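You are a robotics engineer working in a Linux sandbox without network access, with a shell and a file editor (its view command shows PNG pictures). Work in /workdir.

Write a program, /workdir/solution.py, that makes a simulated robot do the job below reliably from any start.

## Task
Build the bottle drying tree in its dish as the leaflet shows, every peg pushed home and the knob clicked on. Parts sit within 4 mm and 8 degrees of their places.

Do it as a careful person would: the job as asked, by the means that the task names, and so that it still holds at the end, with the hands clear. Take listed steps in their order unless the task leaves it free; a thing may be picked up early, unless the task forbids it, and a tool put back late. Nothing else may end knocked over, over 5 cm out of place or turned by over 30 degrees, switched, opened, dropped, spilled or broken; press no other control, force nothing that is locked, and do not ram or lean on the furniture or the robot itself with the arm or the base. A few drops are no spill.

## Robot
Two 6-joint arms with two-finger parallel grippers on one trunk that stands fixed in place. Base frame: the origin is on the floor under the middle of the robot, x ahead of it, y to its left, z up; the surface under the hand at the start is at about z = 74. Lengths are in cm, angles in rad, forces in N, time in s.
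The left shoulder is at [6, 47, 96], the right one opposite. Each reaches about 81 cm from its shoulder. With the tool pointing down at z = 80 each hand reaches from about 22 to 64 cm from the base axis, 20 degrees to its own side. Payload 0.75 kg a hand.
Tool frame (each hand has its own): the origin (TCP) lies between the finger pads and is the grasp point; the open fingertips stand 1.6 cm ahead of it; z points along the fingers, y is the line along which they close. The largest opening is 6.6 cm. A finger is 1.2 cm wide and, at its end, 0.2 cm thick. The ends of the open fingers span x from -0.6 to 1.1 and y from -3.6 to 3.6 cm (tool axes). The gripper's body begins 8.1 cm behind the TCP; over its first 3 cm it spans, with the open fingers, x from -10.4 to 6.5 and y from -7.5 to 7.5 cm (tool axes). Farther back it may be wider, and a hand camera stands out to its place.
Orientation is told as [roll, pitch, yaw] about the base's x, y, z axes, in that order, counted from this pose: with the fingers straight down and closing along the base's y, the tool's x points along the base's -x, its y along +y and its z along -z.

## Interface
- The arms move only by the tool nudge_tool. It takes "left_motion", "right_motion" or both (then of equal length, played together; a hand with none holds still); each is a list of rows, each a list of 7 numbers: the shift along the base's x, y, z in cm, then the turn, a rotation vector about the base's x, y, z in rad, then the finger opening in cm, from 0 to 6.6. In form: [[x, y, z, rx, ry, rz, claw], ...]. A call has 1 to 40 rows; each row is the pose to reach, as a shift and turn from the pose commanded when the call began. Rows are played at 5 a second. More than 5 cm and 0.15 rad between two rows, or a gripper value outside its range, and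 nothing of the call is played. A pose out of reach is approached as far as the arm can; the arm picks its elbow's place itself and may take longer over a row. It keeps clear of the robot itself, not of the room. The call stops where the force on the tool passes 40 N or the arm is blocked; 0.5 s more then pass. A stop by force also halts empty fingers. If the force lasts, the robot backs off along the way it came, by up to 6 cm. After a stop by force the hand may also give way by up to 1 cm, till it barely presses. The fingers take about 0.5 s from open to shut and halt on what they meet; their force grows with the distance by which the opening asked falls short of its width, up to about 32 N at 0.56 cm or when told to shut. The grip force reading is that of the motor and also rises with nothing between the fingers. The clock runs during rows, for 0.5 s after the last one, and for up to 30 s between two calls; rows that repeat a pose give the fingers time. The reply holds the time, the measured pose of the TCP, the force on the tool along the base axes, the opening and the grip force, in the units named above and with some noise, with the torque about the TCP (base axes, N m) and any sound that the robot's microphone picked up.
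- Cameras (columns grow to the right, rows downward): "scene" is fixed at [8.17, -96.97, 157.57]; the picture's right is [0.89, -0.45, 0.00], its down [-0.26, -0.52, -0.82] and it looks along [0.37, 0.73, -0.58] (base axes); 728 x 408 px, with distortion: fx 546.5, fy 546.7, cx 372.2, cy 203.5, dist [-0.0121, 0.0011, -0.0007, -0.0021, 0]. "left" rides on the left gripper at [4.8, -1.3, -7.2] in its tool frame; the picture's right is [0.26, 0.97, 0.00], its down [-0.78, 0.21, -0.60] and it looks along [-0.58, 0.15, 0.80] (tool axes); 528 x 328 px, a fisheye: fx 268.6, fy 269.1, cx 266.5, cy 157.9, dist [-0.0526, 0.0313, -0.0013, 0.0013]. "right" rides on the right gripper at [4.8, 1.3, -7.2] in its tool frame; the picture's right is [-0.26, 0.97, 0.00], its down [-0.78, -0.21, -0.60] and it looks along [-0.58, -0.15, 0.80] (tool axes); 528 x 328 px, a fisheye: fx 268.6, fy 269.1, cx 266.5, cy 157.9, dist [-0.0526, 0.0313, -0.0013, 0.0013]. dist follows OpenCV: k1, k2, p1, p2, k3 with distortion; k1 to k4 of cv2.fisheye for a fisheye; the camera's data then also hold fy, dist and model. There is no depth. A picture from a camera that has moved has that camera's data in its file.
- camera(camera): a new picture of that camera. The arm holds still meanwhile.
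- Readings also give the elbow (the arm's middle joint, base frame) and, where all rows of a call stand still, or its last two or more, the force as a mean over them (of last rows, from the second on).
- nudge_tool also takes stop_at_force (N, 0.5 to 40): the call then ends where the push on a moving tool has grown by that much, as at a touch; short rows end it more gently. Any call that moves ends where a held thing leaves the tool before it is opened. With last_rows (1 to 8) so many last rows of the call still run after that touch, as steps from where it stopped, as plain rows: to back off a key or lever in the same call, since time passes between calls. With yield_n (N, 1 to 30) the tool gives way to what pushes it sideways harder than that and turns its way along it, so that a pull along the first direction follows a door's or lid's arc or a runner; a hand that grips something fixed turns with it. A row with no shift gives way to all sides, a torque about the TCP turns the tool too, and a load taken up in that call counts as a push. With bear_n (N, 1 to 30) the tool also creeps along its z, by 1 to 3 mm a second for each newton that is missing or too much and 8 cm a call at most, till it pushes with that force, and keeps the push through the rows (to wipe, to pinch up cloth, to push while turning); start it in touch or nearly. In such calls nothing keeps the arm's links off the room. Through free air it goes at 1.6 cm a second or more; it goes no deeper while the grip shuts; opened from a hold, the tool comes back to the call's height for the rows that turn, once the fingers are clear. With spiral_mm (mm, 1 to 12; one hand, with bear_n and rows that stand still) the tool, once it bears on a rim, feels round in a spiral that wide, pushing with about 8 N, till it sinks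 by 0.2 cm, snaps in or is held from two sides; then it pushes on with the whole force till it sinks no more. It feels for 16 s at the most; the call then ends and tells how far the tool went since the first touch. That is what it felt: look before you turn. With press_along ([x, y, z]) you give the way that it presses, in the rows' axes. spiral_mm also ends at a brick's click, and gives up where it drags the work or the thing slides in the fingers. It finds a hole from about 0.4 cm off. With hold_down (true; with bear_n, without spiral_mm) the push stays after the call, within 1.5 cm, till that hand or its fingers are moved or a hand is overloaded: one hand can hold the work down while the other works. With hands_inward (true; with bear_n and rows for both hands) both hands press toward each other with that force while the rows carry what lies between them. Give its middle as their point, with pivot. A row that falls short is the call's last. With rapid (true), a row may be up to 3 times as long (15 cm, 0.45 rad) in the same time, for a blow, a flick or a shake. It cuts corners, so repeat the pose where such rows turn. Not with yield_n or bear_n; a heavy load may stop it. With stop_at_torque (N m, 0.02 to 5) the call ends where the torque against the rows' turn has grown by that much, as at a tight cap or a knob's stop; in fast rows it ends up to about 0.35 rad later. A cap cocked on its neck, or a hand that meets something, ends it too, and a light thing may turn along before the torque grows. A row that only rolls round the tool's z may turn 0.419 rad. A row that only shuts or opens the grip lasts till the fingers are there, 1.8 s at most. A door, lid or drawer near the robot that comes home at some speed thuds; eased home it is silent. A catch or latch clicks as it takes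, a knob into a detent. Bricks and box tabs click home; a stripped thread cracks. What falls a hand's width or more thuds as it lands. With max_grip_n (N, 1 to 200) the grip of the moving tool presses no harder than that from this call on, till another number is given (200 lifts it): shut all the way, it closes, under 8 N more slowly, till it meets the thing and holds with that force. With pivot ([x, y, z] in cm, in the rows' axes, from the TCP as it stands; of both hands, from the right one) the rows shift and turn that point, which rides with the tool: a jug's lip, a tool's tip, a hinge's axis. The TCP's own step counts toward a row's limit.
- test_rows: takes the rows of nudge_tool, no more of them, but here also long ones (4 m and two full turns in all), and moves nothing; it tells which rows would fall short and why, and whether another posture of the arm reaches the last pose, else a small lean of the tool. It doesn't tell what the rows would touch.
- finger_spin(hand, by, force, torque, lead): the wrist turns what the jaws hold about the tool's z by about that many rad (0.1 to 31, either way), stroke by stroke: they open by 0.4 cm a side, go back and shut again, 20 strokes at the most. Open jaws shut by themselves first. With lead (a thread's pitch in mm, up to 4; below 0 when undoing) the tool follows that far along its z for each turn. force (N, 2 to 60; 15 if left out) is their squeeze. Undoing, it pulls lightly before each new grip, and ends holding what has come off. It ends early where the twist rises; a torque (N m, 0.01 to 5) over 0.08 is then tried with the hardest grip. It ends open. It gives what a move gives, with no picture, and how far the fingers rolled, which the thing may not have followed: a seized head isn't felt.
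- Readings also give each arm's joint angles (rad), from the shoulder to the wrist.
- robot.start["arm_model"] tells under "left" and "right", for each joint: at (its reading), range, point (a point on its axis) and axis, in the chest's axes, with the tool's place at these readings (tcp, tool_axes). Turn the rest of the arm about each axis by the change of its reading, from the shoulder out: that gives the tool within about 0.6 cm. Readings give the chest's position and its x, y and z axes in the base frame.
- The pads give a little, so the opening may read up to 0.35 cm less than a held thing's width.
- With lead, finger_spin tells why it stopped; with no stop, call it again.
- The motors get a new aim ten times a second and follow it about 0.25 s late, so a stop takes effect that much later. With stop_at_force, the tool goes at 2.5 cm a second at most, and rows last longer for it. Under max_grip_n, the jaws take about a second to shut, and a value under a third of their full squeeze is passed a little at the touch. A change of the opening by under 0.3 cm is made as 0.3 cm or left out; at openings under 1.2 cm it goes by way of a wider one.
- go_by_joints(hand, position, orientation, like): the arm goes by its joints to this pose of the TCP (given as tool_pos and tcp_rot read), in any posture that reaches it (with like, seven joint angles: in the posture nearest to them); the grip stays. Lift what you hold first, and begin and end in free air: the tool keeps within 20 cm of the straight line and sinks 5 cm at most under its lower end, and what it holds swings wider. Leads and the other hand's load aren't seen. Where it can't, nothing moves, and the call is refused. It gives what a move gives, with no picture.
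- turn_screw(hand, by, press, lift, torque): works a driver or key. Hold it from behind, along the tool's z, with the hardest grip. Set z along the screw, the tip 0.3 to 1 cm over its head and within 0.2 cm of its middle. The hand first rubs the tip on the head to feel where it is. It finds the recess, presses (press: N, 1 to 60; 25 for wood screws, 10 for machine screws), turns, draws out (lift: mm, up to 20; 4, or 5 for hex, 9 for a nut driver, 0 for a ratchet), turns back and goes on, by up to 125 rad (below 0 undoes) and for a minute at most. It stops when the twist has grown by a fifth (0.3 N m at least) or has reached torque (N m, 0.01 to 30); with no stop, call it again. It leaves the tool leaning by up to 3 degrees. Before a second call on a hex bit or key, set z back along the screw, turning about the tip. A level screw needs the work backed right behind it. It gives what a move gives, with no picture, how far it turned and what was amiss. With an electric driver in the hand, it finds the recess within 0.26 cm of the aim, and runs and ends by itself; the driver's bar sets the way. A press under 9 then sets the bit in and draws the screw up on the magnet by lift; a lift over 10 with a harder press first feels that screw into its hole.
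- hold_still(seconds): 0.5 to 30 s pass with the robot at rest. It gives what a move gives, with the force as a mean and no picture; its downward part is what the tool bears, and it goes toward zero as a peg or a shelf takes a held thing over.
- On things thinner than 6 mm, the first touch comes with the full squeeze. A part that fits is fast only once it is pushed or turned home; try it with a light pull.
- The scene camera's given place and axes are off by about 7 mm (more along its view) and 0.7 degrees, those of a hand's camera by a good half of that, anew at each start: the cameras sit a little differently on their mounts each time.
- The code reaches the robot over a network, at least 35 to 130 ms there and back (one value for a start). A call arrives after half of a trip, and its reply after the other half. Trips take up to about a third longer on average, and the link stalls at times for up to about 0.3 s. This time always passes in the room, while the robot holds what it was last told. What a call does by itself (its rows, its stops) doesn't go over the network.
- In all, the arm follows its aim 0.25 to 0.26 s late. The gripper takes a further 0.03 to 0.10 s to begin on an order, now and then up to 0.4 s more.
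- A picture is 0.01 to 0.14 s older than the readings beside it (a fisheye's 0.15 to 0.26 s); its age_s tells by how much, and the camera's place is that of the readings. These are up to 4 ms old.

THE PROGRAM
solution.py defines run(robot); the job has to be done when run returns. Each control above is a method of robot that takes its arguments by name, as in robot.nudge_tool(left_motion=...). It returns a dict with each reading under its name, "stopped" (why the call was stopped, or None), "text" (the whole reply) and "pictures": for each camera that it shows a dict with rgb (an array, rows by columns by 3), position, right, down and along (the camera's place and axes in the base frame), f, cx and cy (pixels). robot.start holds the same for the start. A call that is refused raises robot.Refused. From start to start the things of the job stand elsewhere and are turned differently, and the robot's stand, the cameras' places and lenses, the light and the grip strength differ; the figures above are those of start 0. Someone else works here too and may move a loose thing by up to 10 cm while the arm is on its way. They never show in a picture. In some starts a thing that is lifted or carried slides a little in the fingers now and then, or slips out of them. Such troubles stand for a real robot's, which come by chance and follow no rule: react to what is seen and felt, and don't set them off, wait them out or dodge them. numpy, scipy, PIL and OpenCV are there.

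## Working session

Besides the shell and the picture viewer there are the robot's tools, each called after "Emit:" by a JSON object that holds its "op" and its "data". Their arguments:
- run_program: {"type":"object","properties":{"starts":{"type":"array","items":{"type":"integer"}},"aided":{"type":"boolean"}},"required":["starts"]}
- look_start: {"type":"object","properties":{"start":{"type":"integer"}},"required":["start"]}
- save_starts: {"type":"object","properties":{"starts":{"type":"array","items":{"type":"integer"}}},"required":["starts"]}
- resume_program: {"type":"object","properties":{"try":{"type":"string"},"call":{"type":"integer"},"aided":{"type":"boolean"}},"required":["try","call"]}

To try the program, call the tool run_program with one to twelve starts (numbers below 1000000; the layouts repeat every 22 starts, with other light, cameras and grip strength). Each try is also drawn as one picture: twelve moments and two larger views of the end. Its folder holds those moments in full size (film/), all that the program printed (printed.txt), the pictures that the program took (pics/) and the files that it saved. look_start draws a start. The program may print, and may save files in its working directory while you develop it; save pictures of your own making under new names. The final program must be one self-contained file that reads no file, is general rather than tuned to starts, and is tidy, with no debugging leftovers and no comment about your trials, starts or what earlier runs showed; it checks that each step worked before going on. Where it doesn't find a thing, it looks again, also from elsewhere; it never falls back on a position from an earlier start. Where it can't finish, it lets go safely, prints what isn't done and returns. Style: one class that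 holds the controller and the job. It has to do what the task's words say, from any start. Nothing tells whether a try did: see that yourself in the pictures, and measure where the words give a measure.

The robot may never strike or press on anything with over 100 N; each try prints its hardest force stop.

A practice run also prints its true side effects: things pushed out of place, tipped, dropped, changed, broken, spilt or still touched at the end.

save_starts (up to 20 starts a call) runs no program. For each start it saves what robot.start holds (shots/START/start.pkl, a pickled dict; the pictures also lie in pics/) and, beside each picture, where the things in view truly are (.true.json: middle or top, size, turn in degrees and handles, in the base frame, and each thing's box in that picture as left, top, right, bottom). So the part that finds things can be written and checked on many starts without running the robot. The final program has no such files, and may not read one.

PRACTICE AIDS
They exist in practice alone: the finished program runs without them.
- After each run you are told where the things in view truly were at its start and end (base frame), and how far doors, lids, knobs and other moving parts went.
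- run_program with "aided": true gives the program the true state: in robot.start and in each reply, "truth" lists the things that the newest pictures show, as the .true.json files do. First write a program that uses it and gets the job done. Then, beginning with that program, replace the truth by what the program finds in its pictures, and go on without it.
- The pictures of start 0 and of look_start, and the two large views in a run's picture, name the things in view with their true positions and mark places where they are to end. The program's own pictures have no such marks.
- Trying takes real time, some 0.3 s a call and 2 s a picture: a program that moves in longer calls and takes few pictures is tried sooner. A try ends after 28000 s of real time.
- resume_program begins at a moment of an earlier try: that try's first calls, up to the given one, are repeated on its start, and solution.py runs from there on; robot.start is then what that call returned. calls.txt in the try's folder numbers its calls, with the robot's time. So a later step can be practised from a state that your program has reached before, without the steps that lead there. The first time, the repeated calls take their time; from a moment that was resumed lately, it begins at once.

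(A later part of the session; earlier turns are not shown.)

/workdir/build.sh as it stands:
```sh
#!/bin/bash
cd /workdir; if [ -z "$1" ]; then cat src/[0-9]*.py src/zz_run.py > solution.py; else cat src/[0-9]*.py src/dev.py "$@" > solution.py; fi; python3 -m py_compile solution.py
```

```bash
cd /workdir && tail -c +18001 src/20_eyes* && cat src/25_survey*
```

```text
def track(self, view, part):
        """Updates a part's pose, and the arm's calibration, from a picture. False if it doesn't show."""
        fit = self.fit_part(view, part)
        if not fit or fit.count < 30:
            return False
        if fit.share < (CONVINCING if part.state == "glimpsed" else 0.55) or fit.surprise > 40:
            part.misses += fit.count > 60 and fit.share < 0.45
            return False
        self.absorb(fit.slope, fit, fit.noise)
        part.misses = 0
        return True

    def track_load(self, view):
        """Fits the held part; between the pads it can only shift along them and turn about their normal."""
        load, to_camera = view.arm.load, inverse(self.true_mount(view.arm))
        slope = lever(load.taken[:3, 3] - carry(to_camera, PAD)) @ both(to_camera[:3, :3])
        if load.part.kind == "peg":
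            view = Record(**{**vars(view), "clear": self.clear_of_fingers(view, [np.sign(view.arm.mount[1, 3])])})
        outline = self.outliner(view, load.part)
        for slack in (0.1, 0.35, 0.9):
            spread = slope @ np.diag(np.square([0.015, slack / 5, 0.03, slack, 0.08, slack])) @ slope.T
            guess, _ = self.sweep(view, outline, load.taken, spread, np.outer(fan(slack / 5, 0.07), slope[:, 1]))
            fit = self.align(view, outline, load.taken, spread, (6, 4, 3, 2, 2), guess)
            if fit and fit.share > 0.6 and fit.surprise < 16:
                load.frame = nudged(load.taken, fit.twist)
                if slack > 0.1:
                    load.taken = load.frame
                return True
        return False

    def key_spin(self, view, frame, outline):
        """By how much a square, in a frame as the camera sees it, is spun about its axis; None if it doesn't show."""
        turns = np.outer(np.arange(-QUARTER / 2, QUARTER / 2, 0.03), np.r_[frame[:3, 2], 0, 0, 0])
        twist, merit = self.sweep(view, outline, frame, np.eye(6) * 0.03 ** 2, turns)
        return twist[:3] @ frame[:3, 2] if merit > 0.1 else None

    def likeliest_rest(self, view, part, place):
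        """The pose near a place in which a fallen part's edges fit the picture best."""
        camera, outline = self.camera(view), self.outliner(view, part)
        for scope in (4.5, 1.5):
            frames = [shifted(rest, place) for rest in rests(part.kind)]
            fits = [self.sweep(view, outline, inverse(camera) @ frame, 9 * np.eye(6), np.zeros((1, 6)), scope)
                    for frame in frames]
            frame, (twist, _) = max(zip(frames, fits), key=lambda entry: entry[1][1])
            shift, ray = camera[:3, :3] @ twist[3:], frame[:3, 3] - camera[:3, 3]
            shift -= (ray + shift) * shift[2] / (ray + shift)[2]
            place = place + shift
        return shifted(frame, shift)

    def spot(self, view, kind, looks):
        """Places on the board, best first, where the colours suggest a part of this kind."""
        (levels, gap), colour, camera = looks[kind], COLOUR[kind], self.camera(view)
        cell = 0.3 if colour == "pale" else 0.6
        ground = np.stack(np.meshgrid(np.arange(19, 72, cell), np.arange(-42, 42, cell) + camera[1, 3], [BOARD]), -1)[:, :, 0]
        away = (ground - camera[:3, 3]) * [1, 1, 0]
        away /= np.linalg.norm(away, axis=2, keepdims=True) + 1e-9
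        aside = np.cross(UP, away)
        layers = np.dstack([view.colour[colour], view.clear])

        def at(height, radius, angle):
            points = ground + UP * height + radius * (np.cos(angle) * aside + np.sin(angle) * away)
            return np.moveaxis(self.sample(layers, self.pixels(view, carry(inverse(camera), points))), 2, 0)

        merit, shown, count = 0, 0, 0
        for height, radius in levels:
            for angle in np.arange(0, 6.2, np.pi if len(levels) > 3 else np.pi / 4):
                inside, inside_clear = at(height, radius, angle)
                outside, outside_clear = at(height, levels[0][1] + gap, angle)
                weight = inside_clear * outside_clear
                merit, shown, count = merit + weight * np.clip(inside - outside, -1, 0.8), shown + weight, count + 1
        merit = (merit / np.maximum(shown, 0.7 * count)).astype(np.float32)
        size = 2 * int(2.0 / cell) + 1
        merit = cv2.GaussianBlur(merit, (0, 0), 0.8)
        peaks = (merit == cv2.dilate(merit, np.ones((size, size), np.uint8))) & (merit > 0.33)
        return ground[peaks][np.argsort(-merit[peaks])]

    # ---------------------------------------------------------------- finding the parts

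    def watch(self, arm):
        """Takes a picture and updates all that it shows; the view's "found" lists the parts that it confirms."""
        view = self.look(arm)
        if not arm.knows_fingers and view.width > 5:
            arm.knows_fingers = self.find_fingers(view)
        view.found = [arm.load.part] if arm.load and self.track_load(view) else []
        eye = self.camera(view)[:3, 3]
        near = [(np.linalg.norm(part.frame[:3, 3] - eye), part) for part in self.those(None, "glimpsed", "loose", "built")]
        for distance, part in sorted(near, key=lambda entry: entry[0] / BOUNDS[entry[1].kind][1]):
            if part.kind == "holder" or distance > 30 + 2 * FOOTPRINT[part.kind]:
                continue
            if self.track(view, part):
                view.found.append(part)
                if part.state == "glimpsed" and np.linalg.norm(eye - part.seen_from) > 4:
                    part.state, part.sought, part.astray = "loose", False, False
                if part.state != "built" and not self.plausible(part.kind, part.frame[:3, 3], part):
                    part.state = "missing"
            elif part.misses >= 2 and part.state != "built":
                part.state = "missing"
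            elif part.misses >= 2 and part.kind == "hub":
                part.misses = 0
                self.loosen(self.dish, 0.3, 0.3)
        other = self.other(arm)
        if other.load and other.load.part.kind != "peg" and other.way_out is not None:
            self.track(view, other.load.part)
        self.discover(view)
        return view

    def leaflet_foot(self):
        """The leaflet stands behind the pegs' holders and the dish."""
        holders = sorted(part.frame[0, 3] for part in self.those(None, "loose") if part.rack or part.kind == "holder")
        return max([50.0, self.dish.frame[0, 3] + FOOTPRINT["dish"]] + [x + 8.5 for x in holders[-2:-1]])

    def plausible(self, kind, place, skip=None):
        """Whether a part could be at a place: near the dish, not in another of its kind, nor in the leaflet."""
        twin = any(np.linalg.norm(part.frame[:2, 3] - place[:2]) < FOOTPRINT[kind]
                   for part in self.those(kind, "glimpsed", "loose") if part is not skip)
        ahead, aside, _ = place - self.dish.frame[:3, 3]
        near = ahead < 22 and abs(aside) < 55
        return kind == "dish" or near and not twin and (kind == "peg" or place[0] < self.leaflet_foot() - 1)

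    def vacant(self, kind, place, margin, skip=None):
        return all(np.linalg.norm(part.frame[:2, 3] - place[:2]) > FOOTPRINT[kind] + FOOTPRINT[part.kind] + margin
                   for part in self.those(None, "glimpsed", "loose")
                   if part is not skip and (kind, part.kind) != ("peg", "holder"))

    def discover(self, view):
        """Looks for missing parts in a picture, and for those that are astray also lying down."""
        eye = self.camera(view)[:3, 3]
        for kind in COLOUR if view.arm.calibrated else ["dish"]:
            for place in self.spot(view, kind, STANDING)[:10] if self.those(kind, "missing") else ():
                missing = self.those(kind, "missing")
                if missing and self.vacant(kind, place, -1.0) and self.plausible(kind, place):
                    part = min(missing, key=lambda part: np.linalg.norm(part.frame[:3, 3] - place))
                    self.try_place(view, part, pose(about_z(heading(part.frame)), place))
            for part in [part for part in self.those(kind, "missing") if part.astray and kind in FALLEN][:1]:
                places = self.spot(view, kind, FALLEN)
                hidden = shadowed(places + UP - eye, self.obstacles() - [*eye, -0.3])
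                part.rack = False
                for place in [place for place in places[~hidden]
                              if np.linalg.norm(place - eye) < 36 and place[0] < self.leaflet_foot()][:3]:
                    if part.state == "missing" and self.plausible(kind, place):
                        self.try_place(view, part, self.likeliest_rest(view, part, place))

    def try_place(self, view, part, frame):
        """Takes a missing part as glimpsed if its edges show near a pose."""
        before, part.frame, camera = part.frame, frame, self.camera(view)
        part.keyed = part.kind == "hub" or part is self.dish and bool(self.built)
        self.forget(part)
        fit = self.fit_part(view, part, 1.2 + FOOTPRINT[part.kind] / 4)
        if fit and fit.count >= 30 and fit.share > CONVINCING and fit.surprise < 20:
            place = frame[:3, 3] + camera[:3, :3] @ fit.twist[3:]
            if tilt_of(frame) > LYING or self.vacant(part.kind, place, -0.5):
                self.absorb(fit.slope, fit, fit.noise * 16)
                self.loosen(part, 0.1, 1.0)
                part.state, part.misses, part.seen_from = "glimpsed", 0, camera[:3, 3]
                return
        part.frame = before
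        self.loosen(part, 0, 0)

    def inspect(self, arm, target, swing=0.0, lean=0.3, distance=14.0, avoid=()):
        """Goes and looks at a place, keeping clear of some more balls. None if the arm cannot get to a vantage."""
        tool = self.vantage(arm, np.asarray(target, float), swing * arm.sign, lean, distance, avoid)
        if tool is None:
            return None
        if not arm.load:
            arm.opening = OPEN
        try:
            self.travel(arm, tool)
        except Trouble:
            return None
        return self.watch(arm)

    def expect(self, arms, parts):
        """Looks from where the arms are and makes sure that one of these parts is in its place."""
        root = self.dish if parts[0] in self.built else parts[0]
        for _ in range(2):
            if [part for arm in arms for part in self.watch(arm).found if part in parts]:
                return
            self.loosen(root, 0.8, 0.3)
        root.state = "missing"
        raise Trouble(f"the {parts[0].kind} is not where it was")

    def calibrate(self, arm):
        """Learns an arm's errors by looking at the dish from several sides."""
        self.travel(self.other(arm), self.parking(self.other(arm)))
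        sightings = 0
        for k, (swing, lean, distance) in enumerate(CIRCUIT * 3):
            target = DISH_GUESSES[k % len(DISH_GUESSES)] if self.dish.state == "missing" else self.dish.frame[:2, 3]
            view = self.inspect(arm, [*target, BOARD + 2], swing, lean, distance)
            sightings += bool(view and self.dish in view.found)
            arm.calibrated = sightings >= 2
            if sightings >= 3 and arm.knows_fingers:
                return
        raise Trouble("the dish is not to be seen")

    def nearest_arm(self, place):
        return min(self.arms.values(), key=lambda arm: np.linalg.norm(place[:2] - arm.shoulder[:2]) + 15 * bool(arm.load))

    def confirm(self, part):
        """Has a closer look at a part that was glimpsed."""
        for swing in (0.0, 0.5, -0.4):
            target = carry(part.frame, 3 * UP)
            if part.state == "glimpsed":
                self.inspect(self.nearest_arm(target), target, swing)
        if part.state == "glimpsed":
            part.state = "missing"

    def search(self):
        """Looks over the board, first where missing parts were last; what is still missing then counts as astray."""
        spots = [np.array([x, y, BOARD + 3]) for x, y in BOARD_SPOTS]
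        last = [part.frame[:3, 3] for part in self.unfound() if part.seen_from is not None]
        spots = sorted(spots, key=lambda spot: cdist([spot], last).min()) if last else spots
        spots = [place + 3 * UP for place in last[:2]] + spots
        for part in self.unfound():
            part.sought = True
        for k in range(3 * len(spots)):
            if self.those(None, "glimpsed"):
                self.confirm(self.those(None, "glimpsed")[0])
            elif self.unfound() and spots:
                target = spots.pop(0)
                self.inspect(self.nearest_arm(target), target, (0, 0.5, -0.4)[k % 3], 0.3, 19)
        for part in self.unfound():
            part.sought, part.astray = part.astray, True

    def wake(self):
        """Learns what the first pictures tell of the hands, and takes over the arms."""
        for arm in self.arms.values():
            view = self.new_view(arm, self.robot.start["pictures"][arm.name], self.width(arm))
            arm.knows_fingers = self.find_fingers(view)
            self.take_aim(arm)

    def key_dish(self):
        """Finds which way the dish's post faces; two views have to agree."""
        dish, earlier = self.dish, []
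        for swing in (0.0, 0.6, -0.5, 0.3, -0.9, 0.9):
            view = self.inspect(self.nearest_arm(dish.frame[:3, 3]), dish.frame[:3, 3] + 3 * UP, swing, 0.1, 8)
            if not view or dish not in view.found:
                continue
            spin = self.key_spin(view, inverse(self.camera(view)) @ dish.frame, self.outliner(view, dish, SHAPES["dish"][1:]))
            if spin is None:
                continue
            if any(abs(wrapped(spin - other, QUARTER)) < 0.1 for other in earlier):
                dish.frame, dish.keyed = spun(dish.frame, spin), True
                self.loosen(dish, 0, 0.06)
                self.track(view, dish)
                return
            earlier.append(spin)
        raise Trouble("the dish's post is not to be made out")

    def showings(self, arm):
        """Pairs of poses, best first, in which one hand shows the cup's underside to the other's camera."""
        other, obstacles, found = self.other(arm), self.obstacles(), []
        for place, yaw, lean in product(SHOW_PLACES, (1.0, 1.4), (1.2, 1.5)):
            rotation = hand_turn(yaw * arm.sign, lean)
            tool = pose(rotation, place - rotation @ self.in_hand(arm)[:3, 3])
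            cost = self.effort(arm, [tool], 0, obstacles, 4.5)
            if cost == np.inf:
                continue
            shown = np.vstack([obstacles, self.arm_balls(arm, self.joints_for(arm, tool), 1, True)])
            for its_yaw, its_lean in product((1.2, 1.6), (0.9, 1.2, 1.5)):
                rotation = hand_turn(its_yaw * other.sign, its_lean)
                eye = pose(rotation, place - rotation @ [-4, 0, 5])
                slant = np.arccos((eye @ other.mount)[:3, 2] @ (tool @ self.in_hand(arm))[:3, 2])
                found.append((cost + self.effort(other, [eye], OPEN, shown, 1.5) + 4 * slant ** 2, tool, eye))
        return [entry[1:] for entry in sorted(found, key=lambda entry: entry[0]) if entry[0] < np.inf]

    def key_cup(self, arm):
        """Finds which way the square hole under the held cup faces; two views have to agree."""
        other, cup, earlier = self.other(arm), arm.load.part, []
        other.opening = OPEN
        for tool, eye in self.showings(arm)[:5]:
            self.travel(arm, tool)
            self.watch(arm)
            arm.way_out = tool
            self.travel(other, eye)
            view = self.look(other)
            frame, outline = inverse(self.camera(view)) @ self.place_of(cup), self.outliner(view, cup)
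            spread = np.diag(np.repeat([0.03, 0.6], 3) ** 2)
            guess, _ = self.sweep(view, outline, frame, spread, np.zeros((1, 6)))
            fit = self.align(view, outline, frame, spread, (5, 3.5, 2.5, 2, 2), guess)
            spin = self.key_spin(view, nudged(frame, fit.twist), hole_edges) if fit and fit.share > 0.4 else None
            if spin is None:
                continue
            agreeing = [angle for angle in earlier if abs(wrapped(spin - angle, QUARTER)) < 0.15]
            if agreeing:
                spin -= wrapped(spin - agreeing[0], QUARTER) / 2
                arm.load.frame, arm.load.taken = spun(arm.load.frame, spin), spun(arm.load.taken, spin)
                cup.keyed = True
                self.travel(other, self.parking(other))
                return
            earlier.append(spin)
        raise Trouble("the hole under the cup is not to be made out")
```

```bash
cd /workdir && cat src/30_hands* src/35_plans*
```

```text
    # ---------------------------------------------------------------- handling
    # A task is a record of an arm, a part and the hold on it, and of the part's parent and its seat on that.

    def lose(self, arm):
        """Notes that the held part is gone; unless it sits on the tree, it is somewhere under the hand."""
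        part, arm.load = arm.load.part, None
        part.state = "built" if part in self.built else "missing"
        if part.state == "missing":
            part.frame, part.sought, part.astray = pose(place=[*self.tool(arm)[:2, 3], BOARD]), False, True

    def withdraw(self):
        """Brings the hands back into free air, the way they came."""
        arms = [arm for arm in self.arms.values() if arm.way_out is not None]
        for arm in arms:
            if not arm.load and arm.opening == 0:
                self.grip([arm], KIT["peg"].opening)
        goals = [(arm, arm.way_out) for arm in arms]
        for arm in arms:
            arm.way_out = None
        if goals:
            self.slide(goals)

    def take(self, tasks):
        """Grips each task's part, going by what the hand's camera sees on the way."""
        kit, arms = KIT[tasks[0].part.kind], [task.arm for task in tasks]

        def grasps(back):
            return [(task.arm, raised(task.part.frame @ task.hold, -back)) for task in tasks]

        for k, task in enumerate(tasks):
            task.arm.opening = kit.opening
            self.travel(*grasps(kit.retreat)[k])
            task.arm.way_out = self.tool(task.arm)
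            self.expect([task.arm], [task.part])
        if any(sideways(goal[:3, 3] - self.tool(arm)[:3, 3], goal[:3, 2]) > 0.6 for arm, goal in grasps(kit.retreat)):
            self.slide(grasps(kit.retreat))
        for arm, goal in grasps(kit.retreat):
            arm.way_out = goal
        self.slide(grasps(3.3))
        self.inch(grasps(2.6))
        for task in tasks:
            self.expect([task.arm], [task.part])
        self.inch(grasps(1.9))
        self.inch(grasps(1.2))
        self.shake([(arm, goal, NO_PUSH) for arm, goal in grasps(0)])
        self.grip(arms, 0)
        if any(self.width(arm) > kit.width + 0.15 for arm in arms):
            self.shake([(arm, self.tool(arm), NO_PUSH) for arm in arms])
        for task in tasks:
            if abs(self.width(task.arm) - kit.width) < 0.35:
                self.note_load(task)
            else:
                self.grip([task.arm], kit.opening)
                task.part.state = "built" if task.part in self.built else "missing"
        if not all(arm.load for arm in arms):
            raise Trouble(f"the fingers did not get the {tasks[0].part.kind}")

    def note_load(self, task):
        """Notes where a gripped part lies in the hand; the pads have centred it between them."""
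        arm, part, meant = task.arm, task.part, inverse(task.hold)
        miss = twist_between(meant, inverse(self.tool(arm)) @ part.frame)
        frame = inverse(self.true_mount(arm)) @ nudged(meant, miss * [0, 1, 0, 1, 0, 1])
        if part.state == "loose":
            arm.way_out = shifted(self.tool(arm), 3 * UP)
        if part.rack:
            holder = self.those("holder", "missing")[0]
            self.attach(holder, part, np.eye(4), np.zeros(6))
            holder.state = "loose"
        arm.load = Record(part=part, frame=frame, taken=frame)
        part.state, part.rack = "held", False

    def let_go(self, arms, state):
        for arm in arms:
            arm.way_out = raised(self.tool(arm), -KIT[arm.load.part.kind].retreat)
            opening, arm.load.part.state, arm.load = KIT[arm.load.part.kind].opening, state, None
        self.grip(arms, opening)
        self.withdraw()

    def put_down(self, arm, frame):
        """Stands the held part on the board."""
        part = arm.load.part

        def goal(height):
            return raised(frame, height) @ inverse(self.in_hand(arm))

        self.travel(arm, goal(5))
        self.watch(arm)
        if not self.vacant(part.kind, frame[:3, 3], 0):
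            raise Trouble("the place is taken")
        arm.way_out = goal(5)
        self.slide([(arm, goal(3.6))])
        for height in (3.0, 2.5, 2.0):
            self.inch([(arm, goal(height))])
        for height in (1.2, 0.5, -0.1):
            self.shake([(arm, goal(height), NO_PUSH)])
        if self.place_of(part)[2, 3] > BOARD + 0.7:
            raise Trouble(f"the {part.kind} does not go down")
        part.frame, part.keyed = frame, part.kind == "hub"
        self.forget(part, 0.3, 0.05)
        self.let_go([arm], "loose")

    def off_seat(self, task):
        """Where a task's part is, in the axes of its seat."""
        return (inverse(task.parent.frame @ task.seat) @ self.place_of(task.part))[:3, 3]

    def over_seat(self, task, height):
        """The tool's pose that has the held part at a height over its seat, as far aside as the task is feeling."""
        return task.parent.frame @ task.seat @ pose(place=[*task.aside, height]) @ inverse(self.in_hand(task.arm))

    def sight(self, task):
        self.expect(task.eyes, [task.parent] if task.part.kind == "peg" else self.built[::-1] + [self.dish])

    def post_lookout(self, task):
        """Has the other hand watch a task's seat from the side, if it can get there."""
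        arm, kit, seated = task.arm, KIT[task.part.kind], self.over_seat(task, 0)
        busy = [self.arm_balls(arm, self.joints_for(arm, tool), kit.opening, True) + [0, 0, 0, 1.5]
                for tool in (seated, raised(seated, -kit.retreat), self.over_seat(task, kit.way + 4))]
        if self.inspect(self.other(arm), carry(task.parent.frame @ task.seat, 2 * UP), 0.0, 0.7, 12, busy):
            task.eyes = [arm, self.other(arm)]

    def line_up(self, tasks):
        """Brings parts down to their seats in small steps, looking at both on the way."""
        way = KIT[tasks[0].part.kind].way

        def goals(gap):
            return [(task.arm, self.over_seat(task, way + gap)) for task in tasks]

        arriving = [task for task in tasks if task.arm.way_out is None]
        for task in arriving:
            self.travel(task.arm, self.over_seat(task, way + 4))
            task.arm.way_out = self.over_seat(task, way + 4)
            if task.part.kind != "peg":
                self.watch(task.arm)
                self.post_lookout(task)
            self.sight(task)
        if arriving:
            self.slide(goals(2.3))
            self.inch(goals(1.7))
        for _ in range(3):
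            before = goals(1.2)
            self.inch(before)
            for task in tasks:
                self.sight(task)
            if all(np.linalg.norm(old[:3, 3] - new[:3, 3]) < 0.4 for (_, old), (_, new) in zip(before, goals(1.2))):
                break
            self.slide(goals(1.8))
        self.inch(goals(0.75))
        self.inch(goals(0.35))
        self.shake([(arm, goal, NO_PUSH) for arm, goal in goals(-0.2)])

    def depth(self, task):
        """How far a task's part has gone onto its seat; not at all if it is beside it."""
        x, y, height = self.off_seat(task)
        return (KIT[task.part.kind].way - height) * (np.hypot(x, y) < 0.8)

    def press(self, tasks, trial):
        """Pushes parts ever harder till they go no further. False if one has not entered under the trial push."""
        kind, self.clicked = tasks[0].part.kind, False
        kit, pushes, stalls = KIT[kind], list(KIT[kind].pushes), 0
        while pushes:
            before = np.array([self.depth(task) for task in tasks])
            self.shake([(task.arm, self.over_seat(task, max(kit.way - depth - 0.45, -0.7)),
                         -pushes[0] * (task.parent.frame @ task.seat)[:3, 2]) for task, depth in zip(tasks, before)])
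            depths = np.array([self.depth(task) for task in tasks])
            if depths.min() < ENTERED and (pushes[0] >= min(trial, pushes[-1]) or not depths.all()):
                return False
            gain = (np.minimum(depths, kit.way) - before).max()
            stalls = (stalls + 1) * (gain < 0.1)
            if kind == "knob" and (self.clicked or depths.min() > kit.way + 0.5):
                break
            if kind == "peg" and stalls >= 3 and depths.min() > kit.way - HOME:
                break
            if gain < 0.25:
                pushes.pop(0)
        return True

    def ease(self, tasks):
        """Ends the push on parts and looks where they are now."""
        self.relax([task.arm for task in tasks])
        self.loosen(self.dish, 0.1, 0.02)
        for task in tasks:
            for arm in task.eyes:
                self.watch(arm)

    def assemble(self, tasks):
        """Puts parts on their seats at the same time; one that sits there already is gripped and pushed again."""
        outside = [task for task in tasks if task.part.state == "held"]
        sitting = [task for task in tasks if task not in outside]
        for task in tasks:
            task.part.parent, task.part.seat = task.parent, task.seat
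        self.loosen(self.dish, 0.1, 0.02)
        try:
            for aside, trial in FEELERS:
                for task in outside:
                    task.aside = aside
                if outside:
                    self.line_up(outside)
                if sitting:
                    self.take(sitting)
                sitting, pressed = [], self.press(tasks, trial)
                outside = [task for task in tasks if self.depth(task) < ENTERED]
                if pressed:
                    self.ease(tasks)
                    outside = [task for task in tasks if self.depth(task) < FIRM]
                else:
                    self.relax([task.arm for task in tasks])
                if not outside:
                    break
                self.slide([(task.arm, shifted(self.tool(task.arm), 1.7 * (task.parent.frame @ task.seat)[:3, 2]))
                            for task in outside], 0.5)
                self.loosen(self.dish, 0.1, 0.02)
            else:
                tasks[0].part.keyed = tasks[0].part.kind == "hub"
                self.loosen(self.dish, 0.3, 0.3)
                raise Trouble(f"a {tasks[0].part.kind} does not go onto its seat")
        except Trouble:
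            entered = [task for task in tasks if task.arm.load and self.depth(task) > ENTERED]
            if entered:
                self.ease(entered)
            raise
        finally:
            self.leave([task for task in tasks if task.arm.load and self.depth(task) > FIRM])

    def leave(self, tasks):
        """Lets go of parts on their seats and checks how they sit."""
        if not tasks:
            return
        for task in tasks:
            task.part.proud = max(self.off_seat(task)[2], 0)
            task.part.pressings += 1
            self.built += [task.part] * (task.part not in self.built)
        self.loosen(self.dish, 0.2, 0.03)
        self.let_go([task.arm for task in tasks], "built")
        self.check_seats([arm for task in tasks for arm in task.eyes], [task.part for task in tasks])

    def check_seats(self, arms, parts):
        """Measures by how much built parts stand proud of their seats, if in doubt from the side.

        One that doesn't show on its seat is missing.
        """
        for swing in (None, 0.0, 0.7, -0.7):
            for part in parts:
                self.attach(part, part.parent, raised(part.seat, part.proud),
                            np.add(PLAY[part.kind], [0.02, 0.02, 0, 0, 0, 0.4]))
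            target = carry(parts[0].frame, 3 * UP)
            views = ([self.watch(arm) for arm in arms] if swing is None
                     else [self.inspect(self.nearest_arm(target), target, swing, 0.6, 10)])
            for part in [part for part in parts if any(view and part in view.found for view in views)]:
                proud = (inverse(part.parent.frame @ part.seat) @ part.frame)[2, 3]
                part.proud = proud * (proud > HOME)
                if swing is not None or not part.proud:
                    parts.remove(part)
            if not parts:
                return
            self.loosen(self.dish, 0.5, 0.1)
        for part in parts:
            self.built.remove(part)
            part.state, part.sought, part.astray = "missing", False, True
        raise Trouble(f"a {parts[0].kind} did not stay on its seat")

    def turned(self):
        """By how much the dish has been turned since the first hub went on."""
        return wrapped(heading(self.dish.frame) - heading(self.site))

    def move_tree(self, task, legs):
        """Takes the tree along the board through lists of motions, gripping the top post and lifting its hub a hair."""
        arm, hub = task.arm, task.part
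        self.take([task])
        start, before = shifted(self.tool(arm), 0.15 * UP), self.place_of(hub)
        try:
            for motions in legs:
                self.through({arm.name: self.leading(arm, [motion @ start for motion in motions])})
            end = legs[-1][-1] @ start
            self.shake([(arm, shifted(end, (start[2, 3] - end[2, 3]) * UP), NO_PUSH)])
        finally:
            after = self.place_of(hub)
            angle = heading(after @ inverse(before))
            self.dish.frame = shifted(spun(self.dish.frame, angle), (after - before)[:3, 3] * [1, 1, 0])
            self.loosen(self.dish, 0.5, 0.2)
            if arm.load:
                self.let_go([arm], "built")
        self.expect([arm], [hub])

    def turn_tree(self, hub, angle):
        """Turns the tree as far towards an angle as one stroke goes, and takes back what the dish has strayed.

        The hand rises once the twist binds the posts in their holes, which takes weight off the dish. Dying swings
        at the end centre each hub in its play.
        """
        tiers, step = len(self.those("hub", "built")), KEY_PLAY * np.sign(angle)
        steps, stray = round(angle / step), (self.dish.frame - self.site)[:3, 3]
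        back = -stray / max(np.linalg.norm(stray), 1) * (np.linalg.norm(stray) < 4) * [1, 1, 0]
        motions = [shifted(swing_about(self.dish.frame, k * step), back * min(k / 6, 1))
                   for k in range(steps + tiers + 1)]
        task, count = self.plan_stroke(hub, motions, 3)
        stroke = [shifted(motions[k], UP * np.interp(k - tiers, (0, 4, 20), RISE)) for k in range(count)]
        stops = [max(steps + (tiers - k) * (-1) ** k, 0) for k in range(tiers + 1) if count == len(motions)]
        swings = [[motions[round(k)] for k in np.linspace(a, b, abs(b - a) + 1)] for a, b in zip(stops, stops[1:])]
        self.move_tree(task, [stroke] + swings)

    def draw_near(self, hub):
        """Slides the dish a little towards the robot if the arms would have to stretch too far."""
        shift = self.plan_shift()
        self.site = shifted(self.dish.frame, shift)
        if shift.any():
            motions = [pose(place=shift * share) for share in np.linspace(0, 1, 12)]
            self.move_tree(self.plan_stroke(hub, motions, len(motions))[0], [motions])

    # ---------------------------------------------------------------- planning

    def holds(self, arm, parts):
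        """For each style of grip the handiest way to grip one of these parts, as a task without a seat."""
        if arm.load:
            return [Record(arm=arm, part=part, hold=inverse(self.in_hand(arm)), cost=0.0)
                    for part in parts if part is arm.load.part]
        best = {}
        for part in parts:
            kit, obstacles, lying = KIT[part.kind], self.obstacles([part]), part in self.lying(part.kind)
            count = {"loose": 4 if part.kind == "hub" else 16, "built": 1}.get(part.state, 0)
            styles = product(FALLEN_LEANS if lying else kit.leans, (0.0, 1.3, 2.6) if lying and part.kind == "peg" else (0.0,))
            for (lean, shift), k in product(styles, range(count)):
                hold = pose(about_z(2 * np.pi * k / count), shift * UP) @ hold_on(part.kind, lean)
                tool, cost = part.frame @ hold, 0.6 * lean + 0.1 * shift
                if lying and tool[2, 2] > -0.76:
                    continue
                if part.state == "loose":
                    cost += self.effort(arm, [tool, raised(tool, -kit.retreat), shifted(tool, 3 * UP), shifted(tool, 9 * UP)],
                                        kit.opening, obstacles, floor=min(BOARD, tool[2, 3] - 2.2))
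                if cost < (best[lean, shift].cost if (lean, shift) in best else np.inf):
                    best[lean, shift] = Record(arm=arm, part=part, hold=hold, cost=cost)
        return list(best.values())

    def placings(self, holds, parent, seat, motion=STILL):
        """The tasks, best first, that bring a part in one of these holds to a seat on the tree after a motion of it."""
        tasks = []
        for task in holds:
            part, kit = task.part, KIT[task.part.kind]
            obstacles = self.obstacles([part] + [parent] * (part.kind == "knob"), motion)
            count = 4 if part.keyed else 16
            angles, costs = 2 * np.pi * np.arange(count) / count, np.zeros(count)
            if part.kind == "peg":
                angles, costs = np.pi + PEG_SPINS - np.arctan2(-task.hold[0, 1], task.hold[1, 1]), 0.3 * abs(PEG_SPINS)
            targets = [motion @ parent.frame @ spun(seat, angle) for angle in angles]
            costs += [self.effort(task.arm, [target @ task.hold, raised(target @ task.hold, -kit.retreat),
                                             raised(target, kit.way + 4) @ task.hold], kit.opening, obstacles)
                      for target in targets]
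            if part.kind == "cup" and not part.keyed:
                costs += min(costs.reshape(4, 4).min(0).max(), 6)
            tasks += [Record(**{**vars(task), "cost": task.cost + cost}, parent=parent, seat=spun(seat, angle),
                             tool=target @ task.hold, aside=(0, 0), eyes=[task.arm])
                      for angle, target, cost in zip(angles, targets, costs) if cost < np.inf]
        return sorted(tasks, key=lambda task: task.cost)

    def plan_part(self, part, parent):
        """The best task that puts a part on the top of the tree, or None."""
        height = {"dish": DISH_SEAT, "hub": HUB_SEAT, "cup": CUP_SEAT}[parent.kind]
        seat = pose(about_z(QUARTER / 2 * (parent.kind == "hub")), height * UP)
        holds = [task for arm in self.arms.values() for task in self.holds(arm, [part])]
        return next(iter(self.placings(holds, parent, seat)), None)

    def plan_pair(self, hub):
        """The tasks for the next two opposite pegs of a hub, and by how much the tree has to turn for them."""
        pegs = {round(np.arctan2(peg.seat[1, 3], peg.seat[0, 3]) / QUARTER) % 4: peg
                for peg in self.built if peg.parent is hub and peg.kind == "peg"}
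        undone = [k for k in range(4) if not all(j in pegs and self.finished(pegs[j]) for j in (k, (k + 2) % 4))]
        begun = [k for k in undone if k in pegs or (k + 2) % 4 in pegs]
        ready = [peg for peg in self.those("peg", "loose", "held") if peg not in self.lying("peg")]
        spare = {arm.name: self.holds(arm, ready) for arm in self.arms.values()}
        choices = []
        for k in begun or undone:
            facing = heading(hub.frame) + k * QUARTER
            choices += [(0.0, 0.0, k)] * bool(np.sin(facing) > 0.6)
            choices += [(1 + 0.2 * abs(spin) + 0.3 * abs(self.turned() + spin), spin, k)
                        for spin in wrapped(PAIR_HEADINGS - facing) if 0.1 < abs(spin) < 2.2]
        best = (np.inf, None, 0.0)
        for cost, spin, k in sorted(choices):
            if cost >= best[0]:
                break
            sides = [self.placings(self.holds(arm, [pegs[j]]) if j in pegs else spare[arm.name], hub,
                                   raised(socket_frame(j), -SOCKET_DEPTH), swing_about(self.dish.frame, spin))[:8]
                     for arm, j in zip(self.arms.values(), (k, (k + 2) % 4))]
            for task in sides[0] + sides[1]:
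                task.balls = self.arm_balls(task.arm, self.joints_for(task.arm, task.tool), KIT["peg"].opening)
            for pair in product(*sides):
                gap = gap_between(pair[0].balls, pair[1].balls)
                total = cost + pair[0].cost + pair[1].cost + max(3 - gap, 0)
                if gap > 1.2 and total < best[0] and pair[0].part is not pair[1].part:
                    best = (total, list(pair), spin)
        return best[1:]

    def plan_stroke(self, hub, motions, least):
        """The task with which an arm grips the top post to take the tree through these motions, and how many of
        them it manages; it has to manage the least."""
        kit, best = KIT["hub"], (np.inf, None, 0)
        obstacles = [self.obstacles([hub], motion) for motion in motions]
        for arm, lean, k in product(self.arms.values(), kit.leans + (0.9,), range(4)):
            hold, worst = pose(about_z(k * QUARTER), 0.1 * UP) @ hold_on("hub", lean), 0.0
            for count, motion in () if arm.load else enumerate(motions, 1):
                tool = motion @ hub.frame @ hold
                worst = max(worst, self.effort(arm, [tool, raised(tool, -kit.retreat)], kit.opening, obstacles[count - 1]))
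                if worst == np.inf:
                    break
                cost = worst + lean + 2.5 * (count < len(motions)) + 0.15 * (len(motions) - count)
                if count >= least and cost < best[0]:
                    best = (cost, Record(arm=arm, part=hub, hold=hold), count)
        if best[1] is None:
            raise Trouble("the tree cannot be moved")
        return best[1:]

    def plan_shift(self):
        """A short free shift of the dish after which both arms reach well round the tree; zero if they do now."""
        middle = self.dish.frame[:3, 3]

        def stretch(shift):
            reaches = np.array([np.linalg.norm((middle + shift - arm.shoulder)[:2]) for arm in self.arms.values()])
            return max(reaches.min() - 60, 0) + max(reaches.max() - 68, 0) + 0.3 * np.linalg.norm(shift)

        shifts = [length * about_z(angle)[:, 0] for length in (2.5, 3.2, 3.8) for angle in np.arange(1.9, 4.5, 0.2)]
        free = [shift for shift in shifts
                if all(self.vacant("dish", middle + shift * share, 1.5, self.dish) for share in (0.5, 1))]
        return min([np.zeros(3)] + free, key=stretch)

    def plan_stand(self, task, suits):
        """A free place, nearest first, on which a part in this hold can be stood and which suits, or None."""
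        arm, part, kit = task.arm, task.part, KIT[task.part.kind]
        obstacles, middle = self.obstacles([part]), self.dish.frame[:3, 3]
        places = [np.array([x, middle[1] + y, BOARD]) for y in range(-22, 23, 4)
                  for x in np.arange(max(self.leaflet_foot() - 29, 24), self.leaflet_foot() - 6, 4)]
        for place in sorted(places, key=lambda place: np.linalg.norm(place - self.parking(arm)[:3, 3] * [1.3, 0.3, 1])):
            if not self.vacant(part.kind, place, 2.5, part):
                continue
            frames = [pose(about_z(k * QUARTER / 4), place) for k in range(16)]
            costs = [self.effort(arm, [frame @ task.hold, raised(frame @ task.hold, -kit.retreat),
                                       raised(frame, 5) @ task.hold], kit.opening, obstacles) for frame in frames]
            if min(costs) < 3 and suits(part, frames[np.argmin(costs)]):
                return frames[np.argmin(costs)]
        return None
```

```bash
cd /workdir && cat src/40_job* src/zz_run.py src/dev.py
```

```text
    # ---------------------------------------------------------------- the job

    def set_aside(self, arm):
        """Frees a hand."""
        frame = self.plan_stand(self.holds(arm, [arm.load.part])[0], lambda *_: True)
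        if frame is None:
            raise Trouble(f"there is no place for the {arm.load.part.kind}")
        self.put_down(arm, frame)

    def relay(self, part, suits):
        """Stands a part on a place that suits. False if there is no way to do that."""
        holds = [task for arm in self.arms.values() for task in self.holds(arm, [part])]
        for task in sorted(holds, key=lambda task: task.cost):
            frame = self.plan_stand(task, suits)
            if frame is not None:
                self.take([task])
                self.withdraw()
                self.put_down(task.arm, frame)
                return True
        return False

    def need(self, kind):
        """Raises the trouble that there is no part of a kind to go on with, and has missing ones sought again."""
        missing = self.those(kind, "missing", "glimpsed")
        for part in missing:
            part.sought = False
        raise Trouble(f"a {kind} is not to be found" if missing else f"no {kind} can be brought to its seat")

    def add_part(self, parts, kind, parent):
        """One move towards having one of these parts on the top of the tree; the most awkward hub goes first."""
        def suits(part, frame):
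            before, part.frame = part.frame, frame
            task, part.frame = self.plan_part(part, parent), before
            return task is not None

        parts = [part for part in parts if part.state == "held"] or parts
        tasks = [task for task in (self.plan_part(part, parent) for part in parts) if task]
        if not tasks:
            laden = [arm for arm in self.arms.values() if arm.load]
            if laden:
                self.set_aside(laden[0])
            elif not any(self.relay(part, suits) for part in parts if part.state == "loose"):
                self.need(kind)
            return
        task = max(tasks, key=lambda task: task.cost)
        if task.part.state == "loose":
            self.take([task])
        elif kind == "cup" and not task.part.keyed:
            self.key_cup(task.arm)
        else:
            self.assemble([task])

    def add_pegs(self, hub):
        """One move towards the next two pegs. They go in together, so that their pushes do not tip the tree."""
        if any(self.relay(peg, lambda *_: True) for peg in self.lying("peg")):
            return
        tasks, spin = self.plan_pair(hub)
        laden = [arm for arm in self.arms.values() if arm.load]
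        if tasks is None and not laden:
            self.need("peg")
        elif tasks is None or spin and len(laden) == 2:
            self.set_aside(laden[0])
        elif spin:
            self.turn_tree(hub, spin)
        elif any(task.part.state == "loose" for task in tasks):
            self.take([task for task in tasks if task.part.state == "loose"])
        else:
            self.assemble(tasks)

    def home(self, part):
        return self.clicked if part.kind == "knob" else not part.proud

    def finished(self, part):
        """Whether a built part is home, or more pressing would not help."""
        return self.home(part) or part.pressings >= 3

    def undone(self, done):
        """What the leaflet still asks for."""
        home = [part.kind for part in self.built if done(part)]
        return {kind: KIT[kind].count - home.count(kind) for kind in ("hub", "peg", "cup", "knob")
                if home.count(kind) < KIT[kind].count}

    def step(self):
        """Does the next thing that the state of the job calls for."""
        self.withdraw()
        for arm in self.arms.values():
            if not arm.calibrated:
                self.calibrate(arm)
        if self.dish.state != "loose" or not all(part.sought for part in self.unfound()):
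            self.search()
        stack = [self.dish] + [part for part in self.built if part.kind != "peg"]
        top = stack[-1]
        pegs = [part for part in self.built if part.kind == "peg" and part.parent is top and self.finished(part)]
        if self.dish.state != "loose":
            self.need("dish")
        elif not self.dish.keyed:
            self.key_dish()
        elif not self.finished(top):
            self.add_part([top], top.kind, top.parent)
        elif top.kind == "hub" and self.site is None:
            self.draw_near(top)
        elif top.kind == "hub" and len(pegs) < 4:
            self.add_pegs(top)
        elif STACK[len(stack)] == "cup" and abs(self.turned()) > 0.35:
            self.turn_tree(top, -self.turned())
        else:
            self.add_part(self.those(STACK[len(stack)], "loose", "held"), STACK[len(stack)], top)

    def attempt(self, action, *arguments):
        try:
            action(*arguments)
        except (Trouble, self.robot.Refused) as trouble:
            print("Setback:", trouble)

    def clear_hands(self):
        self.attempt(self.withdraw)
        for arm in self.arms.values():
            for _ in range(3):
                if arm.load:
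                    self.attempt(self.set_aside, arm)
                    self.attempt(self.withdraw)
            self.attempt(self.travel, arm, self.parking(arm))

    def build(self):
        """Works until the tree is finished, or until many moves in a row have brought it no further."""
        least, idle = np.inf, 0
        while self.undone(self.finished) and idle < 16:
            self.attempt(self.step)
            left = sum(self.undone(self.finished).values())
            least, idle = min(least, left), (idle + 1) * (left >= least)
        self.clear_hands()
        left = ", ".join(f"{count} x {kind}" for kind, count in self.undone(self.home).items())
        print(f"Not in place: {left}." if left else "The drying tree is built.")


def run(robot):
    builder = TreeBuilder(robot)
    builder.wake()
    builder.build()


import pickle,os,time,traceback
np.set_printoptions(precision=2,suppress=True,linewidth=200)
RESUME=None
MAXSTEPS=999
MAXTROUBLE=5
MAXREAL=3000
class Done(BaseException): pass
class Spy:
    def __init__(s,robot):
        s.r=robot; s.start=robot.start; s.Refused=robot.Refused; s.n=0; s.truth=robot.start.get('truth'); s.log=[]
    def __getattr__(s,k):
        f=getattr(s.r,k)
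        def g(**kw):
            o=f(**kw); s.n+=1; s.truth=o.get('truth',s.truth)
            if k=='camera': s.log.append((s.n,k,kw,o))
            return o
        return g
def F(v,d=2): return '('+' '.join('%.*f'%(d,x) for x in v)+')'
def nm(p): return p.kind+str((p.slot-42)//6)
class Dev(TreeBuilder):
    def __init__(s,robot):
        s.robot=Spy(robot); s.steps=0; s.nstep=0; s.troubles=0
        os.makedirs('ov',exist_ok=True); os.makedirs('st',exist_ok=True); s.out=open('dev.txt','w'); s.det=open('det.txt','w'); s.t0=time.time()
        if RESUME:
            s.robot.n,d=pickle.load(open(RESUME,'rb')); s.__dict__.update(d); s.nstep-=1; [vars(p).setdefault('astray',False) for p in s.parts]
        else: super().__init__(s.robot); s.wake()
    def say(s,*a):
        for f in (s.out,s.det): print('[%d]'%s.robot.n,*a,file=f,flush=True)
    def detail(s,*a): print('[%d]  '%s.robot.n,*a,file=s.det,flush=True)
    def note(s,reply):
        super().note(reply)
        if reply['stopped'] or reply.get('heard'): s.say('  !!',reply['stopped'],reply.get('heard'))
        a=getattr(s,'moving',None)
        if a and (a.load or s.h0 is not None):
            if s.h0 is None: s.h0=s.t_grip
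            s.detail('mv hand %.1f z%.2f'%(np.degrees(heading(s.tool(a)@inverse(s.h0))),(s.tool(a)-s.h0)[2,3]),'w',s.width(a),'f',F(reply[a.name+'_wrist_force'],0),s.tree())
        if 'out of reach' in reply['text']: s.say('  !! reach',[(k[:5],v[:150]) for k,v in reply.items() if 'out of reach' in k])
    def checkpoint(s,name):
        d={k:v for k,v in s.__dict__.items() if k not in('robot','out','det','lastfit','t0','steps','troubles')}
        pickle.dump((s.robot.n,d),open(f'st/{name}.pkl','wb'))
    def step(s):
        s.nstep+=1; s.checkpoint('%d'%s.robot.n); s.steps+=1
        if s.steps>MAXSTEPS or s.troubles>=MAXTROUBLE or time.time()-s.t0>MAXREAL: raise Done()
        s.detail('STEP t=%.0f real %.0f'%(s.reading['t'],time.time()-s.t0)); s.n0=s.robot.n
        down=['%s%s t%s y%d'%(t['name'].split()[-1],F(t['centre'],1),t.get('tilt'),t['yaw']) for t in s.robot.truth or [] if t['centre'][2]<78.3 and t['name'].split()[-1] in('peg','hub') or t['name'].split()[-1] in('cup','knob','dish') and t.get('tilt',0)>20 and t['centre'][2]<80]
        if down and down!=getattr(s,'down',0): s.say('  DOWN',down); s.down=down
        super().step()
    def attempt(s,f,*a):
        try: f(*a)
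        except (Trouble,s.robot.Refused) as e: s.troubles+=1; s.say('TROUBLE',e,'/'.join(dict.fromkeys(x.name for x in traceback.extract_tb(e.__traceback__)[1:])))
    def new_view(s,arm,picture,width):
        v=super().new_view(arm,picture,width); v.n=s.robot.n; v.big=cv2.resize(picture['rgb'],None,fx=2,fy=2,interpolation=cv2.INTER_CUBIC); v.txt=[]; return v
    def mark(s,v,places,c):
        for p in places: cv2.circle(v.big,(int(p[0]*2+1),int(p[1]*2+1)),1,c,-1)
    def save(s,v): cv2.imwrite('ov/%04d.jpg'%v.n,v.big[::-1,::-1,::-1])
    def align(s,*a,**k):
        f=s.lastfit=super().align(*a,**k)
        if f: f.places=s.pixels(a[0],carry(nudged(a[2],f.twist),f.points)); f.redness=0
        return f
    def creamy(s,*a): s.lastfit.redness=t=super().creamy(*a); return t
    def true_of(s,p):
        T=[t for t in s.robot.truth or [] if t['name'].split()[-1]==p.kind]
        if not T: return ''
        c=carry(s.place_of(p),UP*{'dish':2.1,'hub':3.5,'peg':4.1,'cup':2.4,'knob':1.8}[p.kind]); t=min(T,key=lambda t:np.linalg.norm(c-t['centre']))
        if np.linalg.norm(c-t['centre'])>4: return 'T?'
        return 'T'+F(c-t['centre'],1)+('y%.0f'%np.degrees(wrapped(heading(s.place_of(p))-np.radians(t['yaw']),QUARTER)) if p.keyed else '')+('t%d'%t['tilt'] if t['tilt'] and p.kind!='peg' else '')
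    def track(s,v,p):
        old=p.frame; s.lastfit=None; ok=super().track(v,p); f=s.lastfit
        if f is not None and f.count>=30:
            s.mark(v,f.places,(0,255,0) if ok else (255,128,0))
            if not ok or p.kind!='peg' or f.surprise>12: v.txt.append('%s%s n%d sh%.2f r%.1f su%.0f d%.2f %s'%('' if ok else 'X',nm(p),f.count,f.share,f.redness,f.surprise,np.linalg.norm(p.frame[:3,3]-old[:3,3]),s.true_of(p) if ok else ''))
        return ok
    def track_load(s,v):
        l=v.arm.load; old=l.frame; ok=super().track_load(v); f=s.lastfit; m=s.true_mount(v.arm); tw=twist_between(m@old,m@l.frame)
        if f is not None: s.mark(v,f.places,(0,255,255) if ok else (255,0,0)); v.txt.append('LOAD%s n%d sh%.2f su%.0f %s%s'%('' if ok else 'X',f.count,f.share,f.surprise,F(tw[:3]*57,0),F(tw[3:])))
        if not ok or np.linalg.norm(carry(m@l.frame@inverse(m@old),PAD)-PAD)>.3 or np.linalg.norm(tw[:3])>.07: s.say('  load',v.arm.name,nm(l.part),v.txt[-1:] )
        return ok
    def try_place(s,v,p,place):
        s.lastfit=None; super().try_place(v,p,place); f=s.lastfit; ok=p.state=='glimpsed'
        if f is not None: s.mark(v,f.places,(255,255,0) if ok else (255,0,255)); v.txt.append('%s%s%s n%d sh%.2f su%.0f'%('+' if ok else '-',nm(p),F(place[:2,3],0)+('t%.1f'%tilt_of(place) if tilt_of(place) else ''),f.count,f.share,f.surprise))
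    def watch(s,a):
        before=[p.state for p in s.parts]; v=super().watch(a); s.save(v); s.detail('see',a.name[0],' | '.join(v.txt))
        for p,b in zip(s.parts,before):
            if p.state=='missing' and b!='missing': s.say('  gone',nm(p),b,F(p.frame[:2,3],0))
        return v
    def find_fingers(s,v):
        ok=super().find_fingers(v); s.detail('fingers',v.arm.name,ok,len(v.arm.pads_seen),v.arm.errors[15:18]); return ok
    def key_spin(s,v,frame,outline):
        r=super().key_spin(v,frame,outline); s.say('  key',v.arm.name,r and '%.0f'%np.degrees(r))
        if r is not None: f=spun(frame,r); s.mark(v,s.pixels(v,carry(f,outline(f)[0])),(255,0,255))
        s.save(v); return r
    def search(s):
        super().search(); s.say('search: unfound',[nm(p) for p in s.unfound()],' '.join(nm(p)+F(p.frame[:2,3],0) for p in s.those(None,'loose') if p.kind not in('peg','holder')))
    def take(s,T):
        s.detail('take',*['%s %s lean %.2f'%(t.arm.name,nm(t.part),np.arccos(min(1,-t.hold[2,2]))) for t in T]); super().take(T)
    def grip(s,A,o):
        super().grip(A,o)
        if o==0: s.detail('grip',[s.width(a) for a in A])
    def note_load(s,t):
        miss=twist_between(inverse(t.hold),inverse(s.tool(t.arm))@t.part.frame); c=carry(inverse(s.tool(t.arm))@t.part.frame@t.hold,PAD)-PAD
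        (s.say if np.linalg.norm(c)>.3 else s.detail)('  got',t.arm.name[0],nm(t.part),'off',F(c),F(miss[:3]*57,0),'w',s.width(t.arm)); s.t_grip=s.tool(t.arm); super().note_load(t)
    def shake(s,moves,*a,**k):
        super().shake(moves,*a,**k)
        if getattr(s,'pressing',None): s.pressing[1].append('%.0fN '%np.linalg.norm(moves[0][2])+''.join(F(s.off_seat(t)) for t in s.pressing[0]))
    def line_up(s,T):
        s.pressing=(T,[])
        try: super().line_up(T)
        finally: L=s.pressing[1]; s.pressing=None; s.detail('line_up',' '.join(x[3:] for x in L[-4:]))
    def press(s,T,trial):
        s.pressing=(T,['from '+''.join(F(s.off_seat(t)) for t in T)]); r=None
        try: r=super().press(T,trial); return r
        finally:
            L=s.pressing[1]; s.pressing=None; s.detail('press','\n      '.join(L)); s.say('  press',r,L[0][5:],'->',L[-1])
    def assemble(s,T):
        s.say('assemble@%d'%s.n0,*['%s %s c%.1f'%(t.arm.name[0],nm(t.part),t.cost) for t in T],'t=%.0f'%s.reading['t']); super().assemble(T)
    def leave(s,T):
        if T: s.say('  leave',*['%.2f'%s.off_seat(t)[2] for t in T])
        super().leave(T)
    def check_seats(s,A,P):
        P0=list(P); super().check_seats(A,P)
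        s.say('  seat',*[nm(p)+F((inverse(p.parent.frame@p.seat)@p.frame)[:3,3])+(' PROUD' if p.proud else '') for p in P0],s.true_of(P0[0]) if len(P0)==1 else '')
    def move_tree(s,t,M):
        n=s.n0; s.moving=t.arm; s.h0=None
        try: super().move_tree(t,M)
        finally: s.moving=None
        M=M[-1]; s.say('move@%d'%n,t.arm.name[0],'lean %.1f'%np.arccos(min(1,-t.hold[2,2])),'by %.0f'%np.degrees(heading(M[-1])),'turned %.0f'%np.degrees(s.turned()),F(s.dish.frame[:2,3],1),s.true_of(t.part),s.tree())
    def tree(s):
        T=sorted([t for t in s.robot.truth or [] if t['name'].split()[-1] in('hub','dish') and np.linalg.norm(np.subtract(t['centre'][:2],s.dish.frame[:2,3]))<4],key=lambda t:t['centre'][2])
        return 'true yaws '+' '.join('%d%s%s'%(t['yaw'],'/t%d'%t['tilt'] if t['tilt'] else '','/z%.1f'%t['centre'][2] if round(t['centre'][2],1) not in(77.1,81.1,86.5,91.9) else '') for t in T) if T else ''
    def final(s):
        T=s.robot.truth
        if not T: return ''
        k=lambda n:[t for t in T if t['name'].split()[-1]==n]
        if not k('dish'): return 'no dish'
        d=np.array(k('dish')[0]['centre']); H=sorted(k('hub'),key=lambda t:t['centre'][2]); out=[]
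        for p in [p for p in k('peg') if np.hypot(*(p['centre']-d)[:2])<7]:
            h=min(H,key=lambda h:abs(h['centre'][2]+1.5-p['centre'][2])); v=np.subtract(p['centre'],h['centre'])
            out.append((np.hypot(*v[:2])-4.65)*.66+(v[2]-1.5)*.75)
        d0=[t for t in s.robot.start['truth'] if t['name'].endswith('dish')]
        return 'pegs %d proud max %.2f'%(len(out),max(out+[-9]))+' z'+F([t['centre'][2] for t in H+k('cup')+k('knob')],1)+' '+s.tree()+(' dish moved %.1f %d'%(np.linalg.norm(d-d0[0]['centre']),k('dish')[0]['yaw']-d0[0]['yaw']) if d0 else '')
    def put_down(s,a,f): s.say('put_down',nm(a.load.part),F(f[:2,3],0)); super().put_down(a,f)
    def lose(s,a): s.say('  LOST',nm(a.load.part),F(s.tool(a)[:3,3],0)); super().lose(a)
def job(s): s.build()
def run(robot):
    s=Dev(robot)
    try: job(s)
    except Done: pass
    except Exception: s.say(traceback.format_exc()); print(traceback.format_exc())
    s.say('END t=%.0f real %.0f'%(s.reading['t'],time.time()-s.t0),s.undone(s.home),s.final())
    pickle.dump(s.robot.log,open('log.pkl','wb'))
```

```bash
cd /workdir && ./build.sh x.py && tail -2 solution.py
```

```text
    pickle.dump(s.robot.log,open('log.pkl','wb'))
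MAXTROUBLE=6; MAXREAL=3600
```

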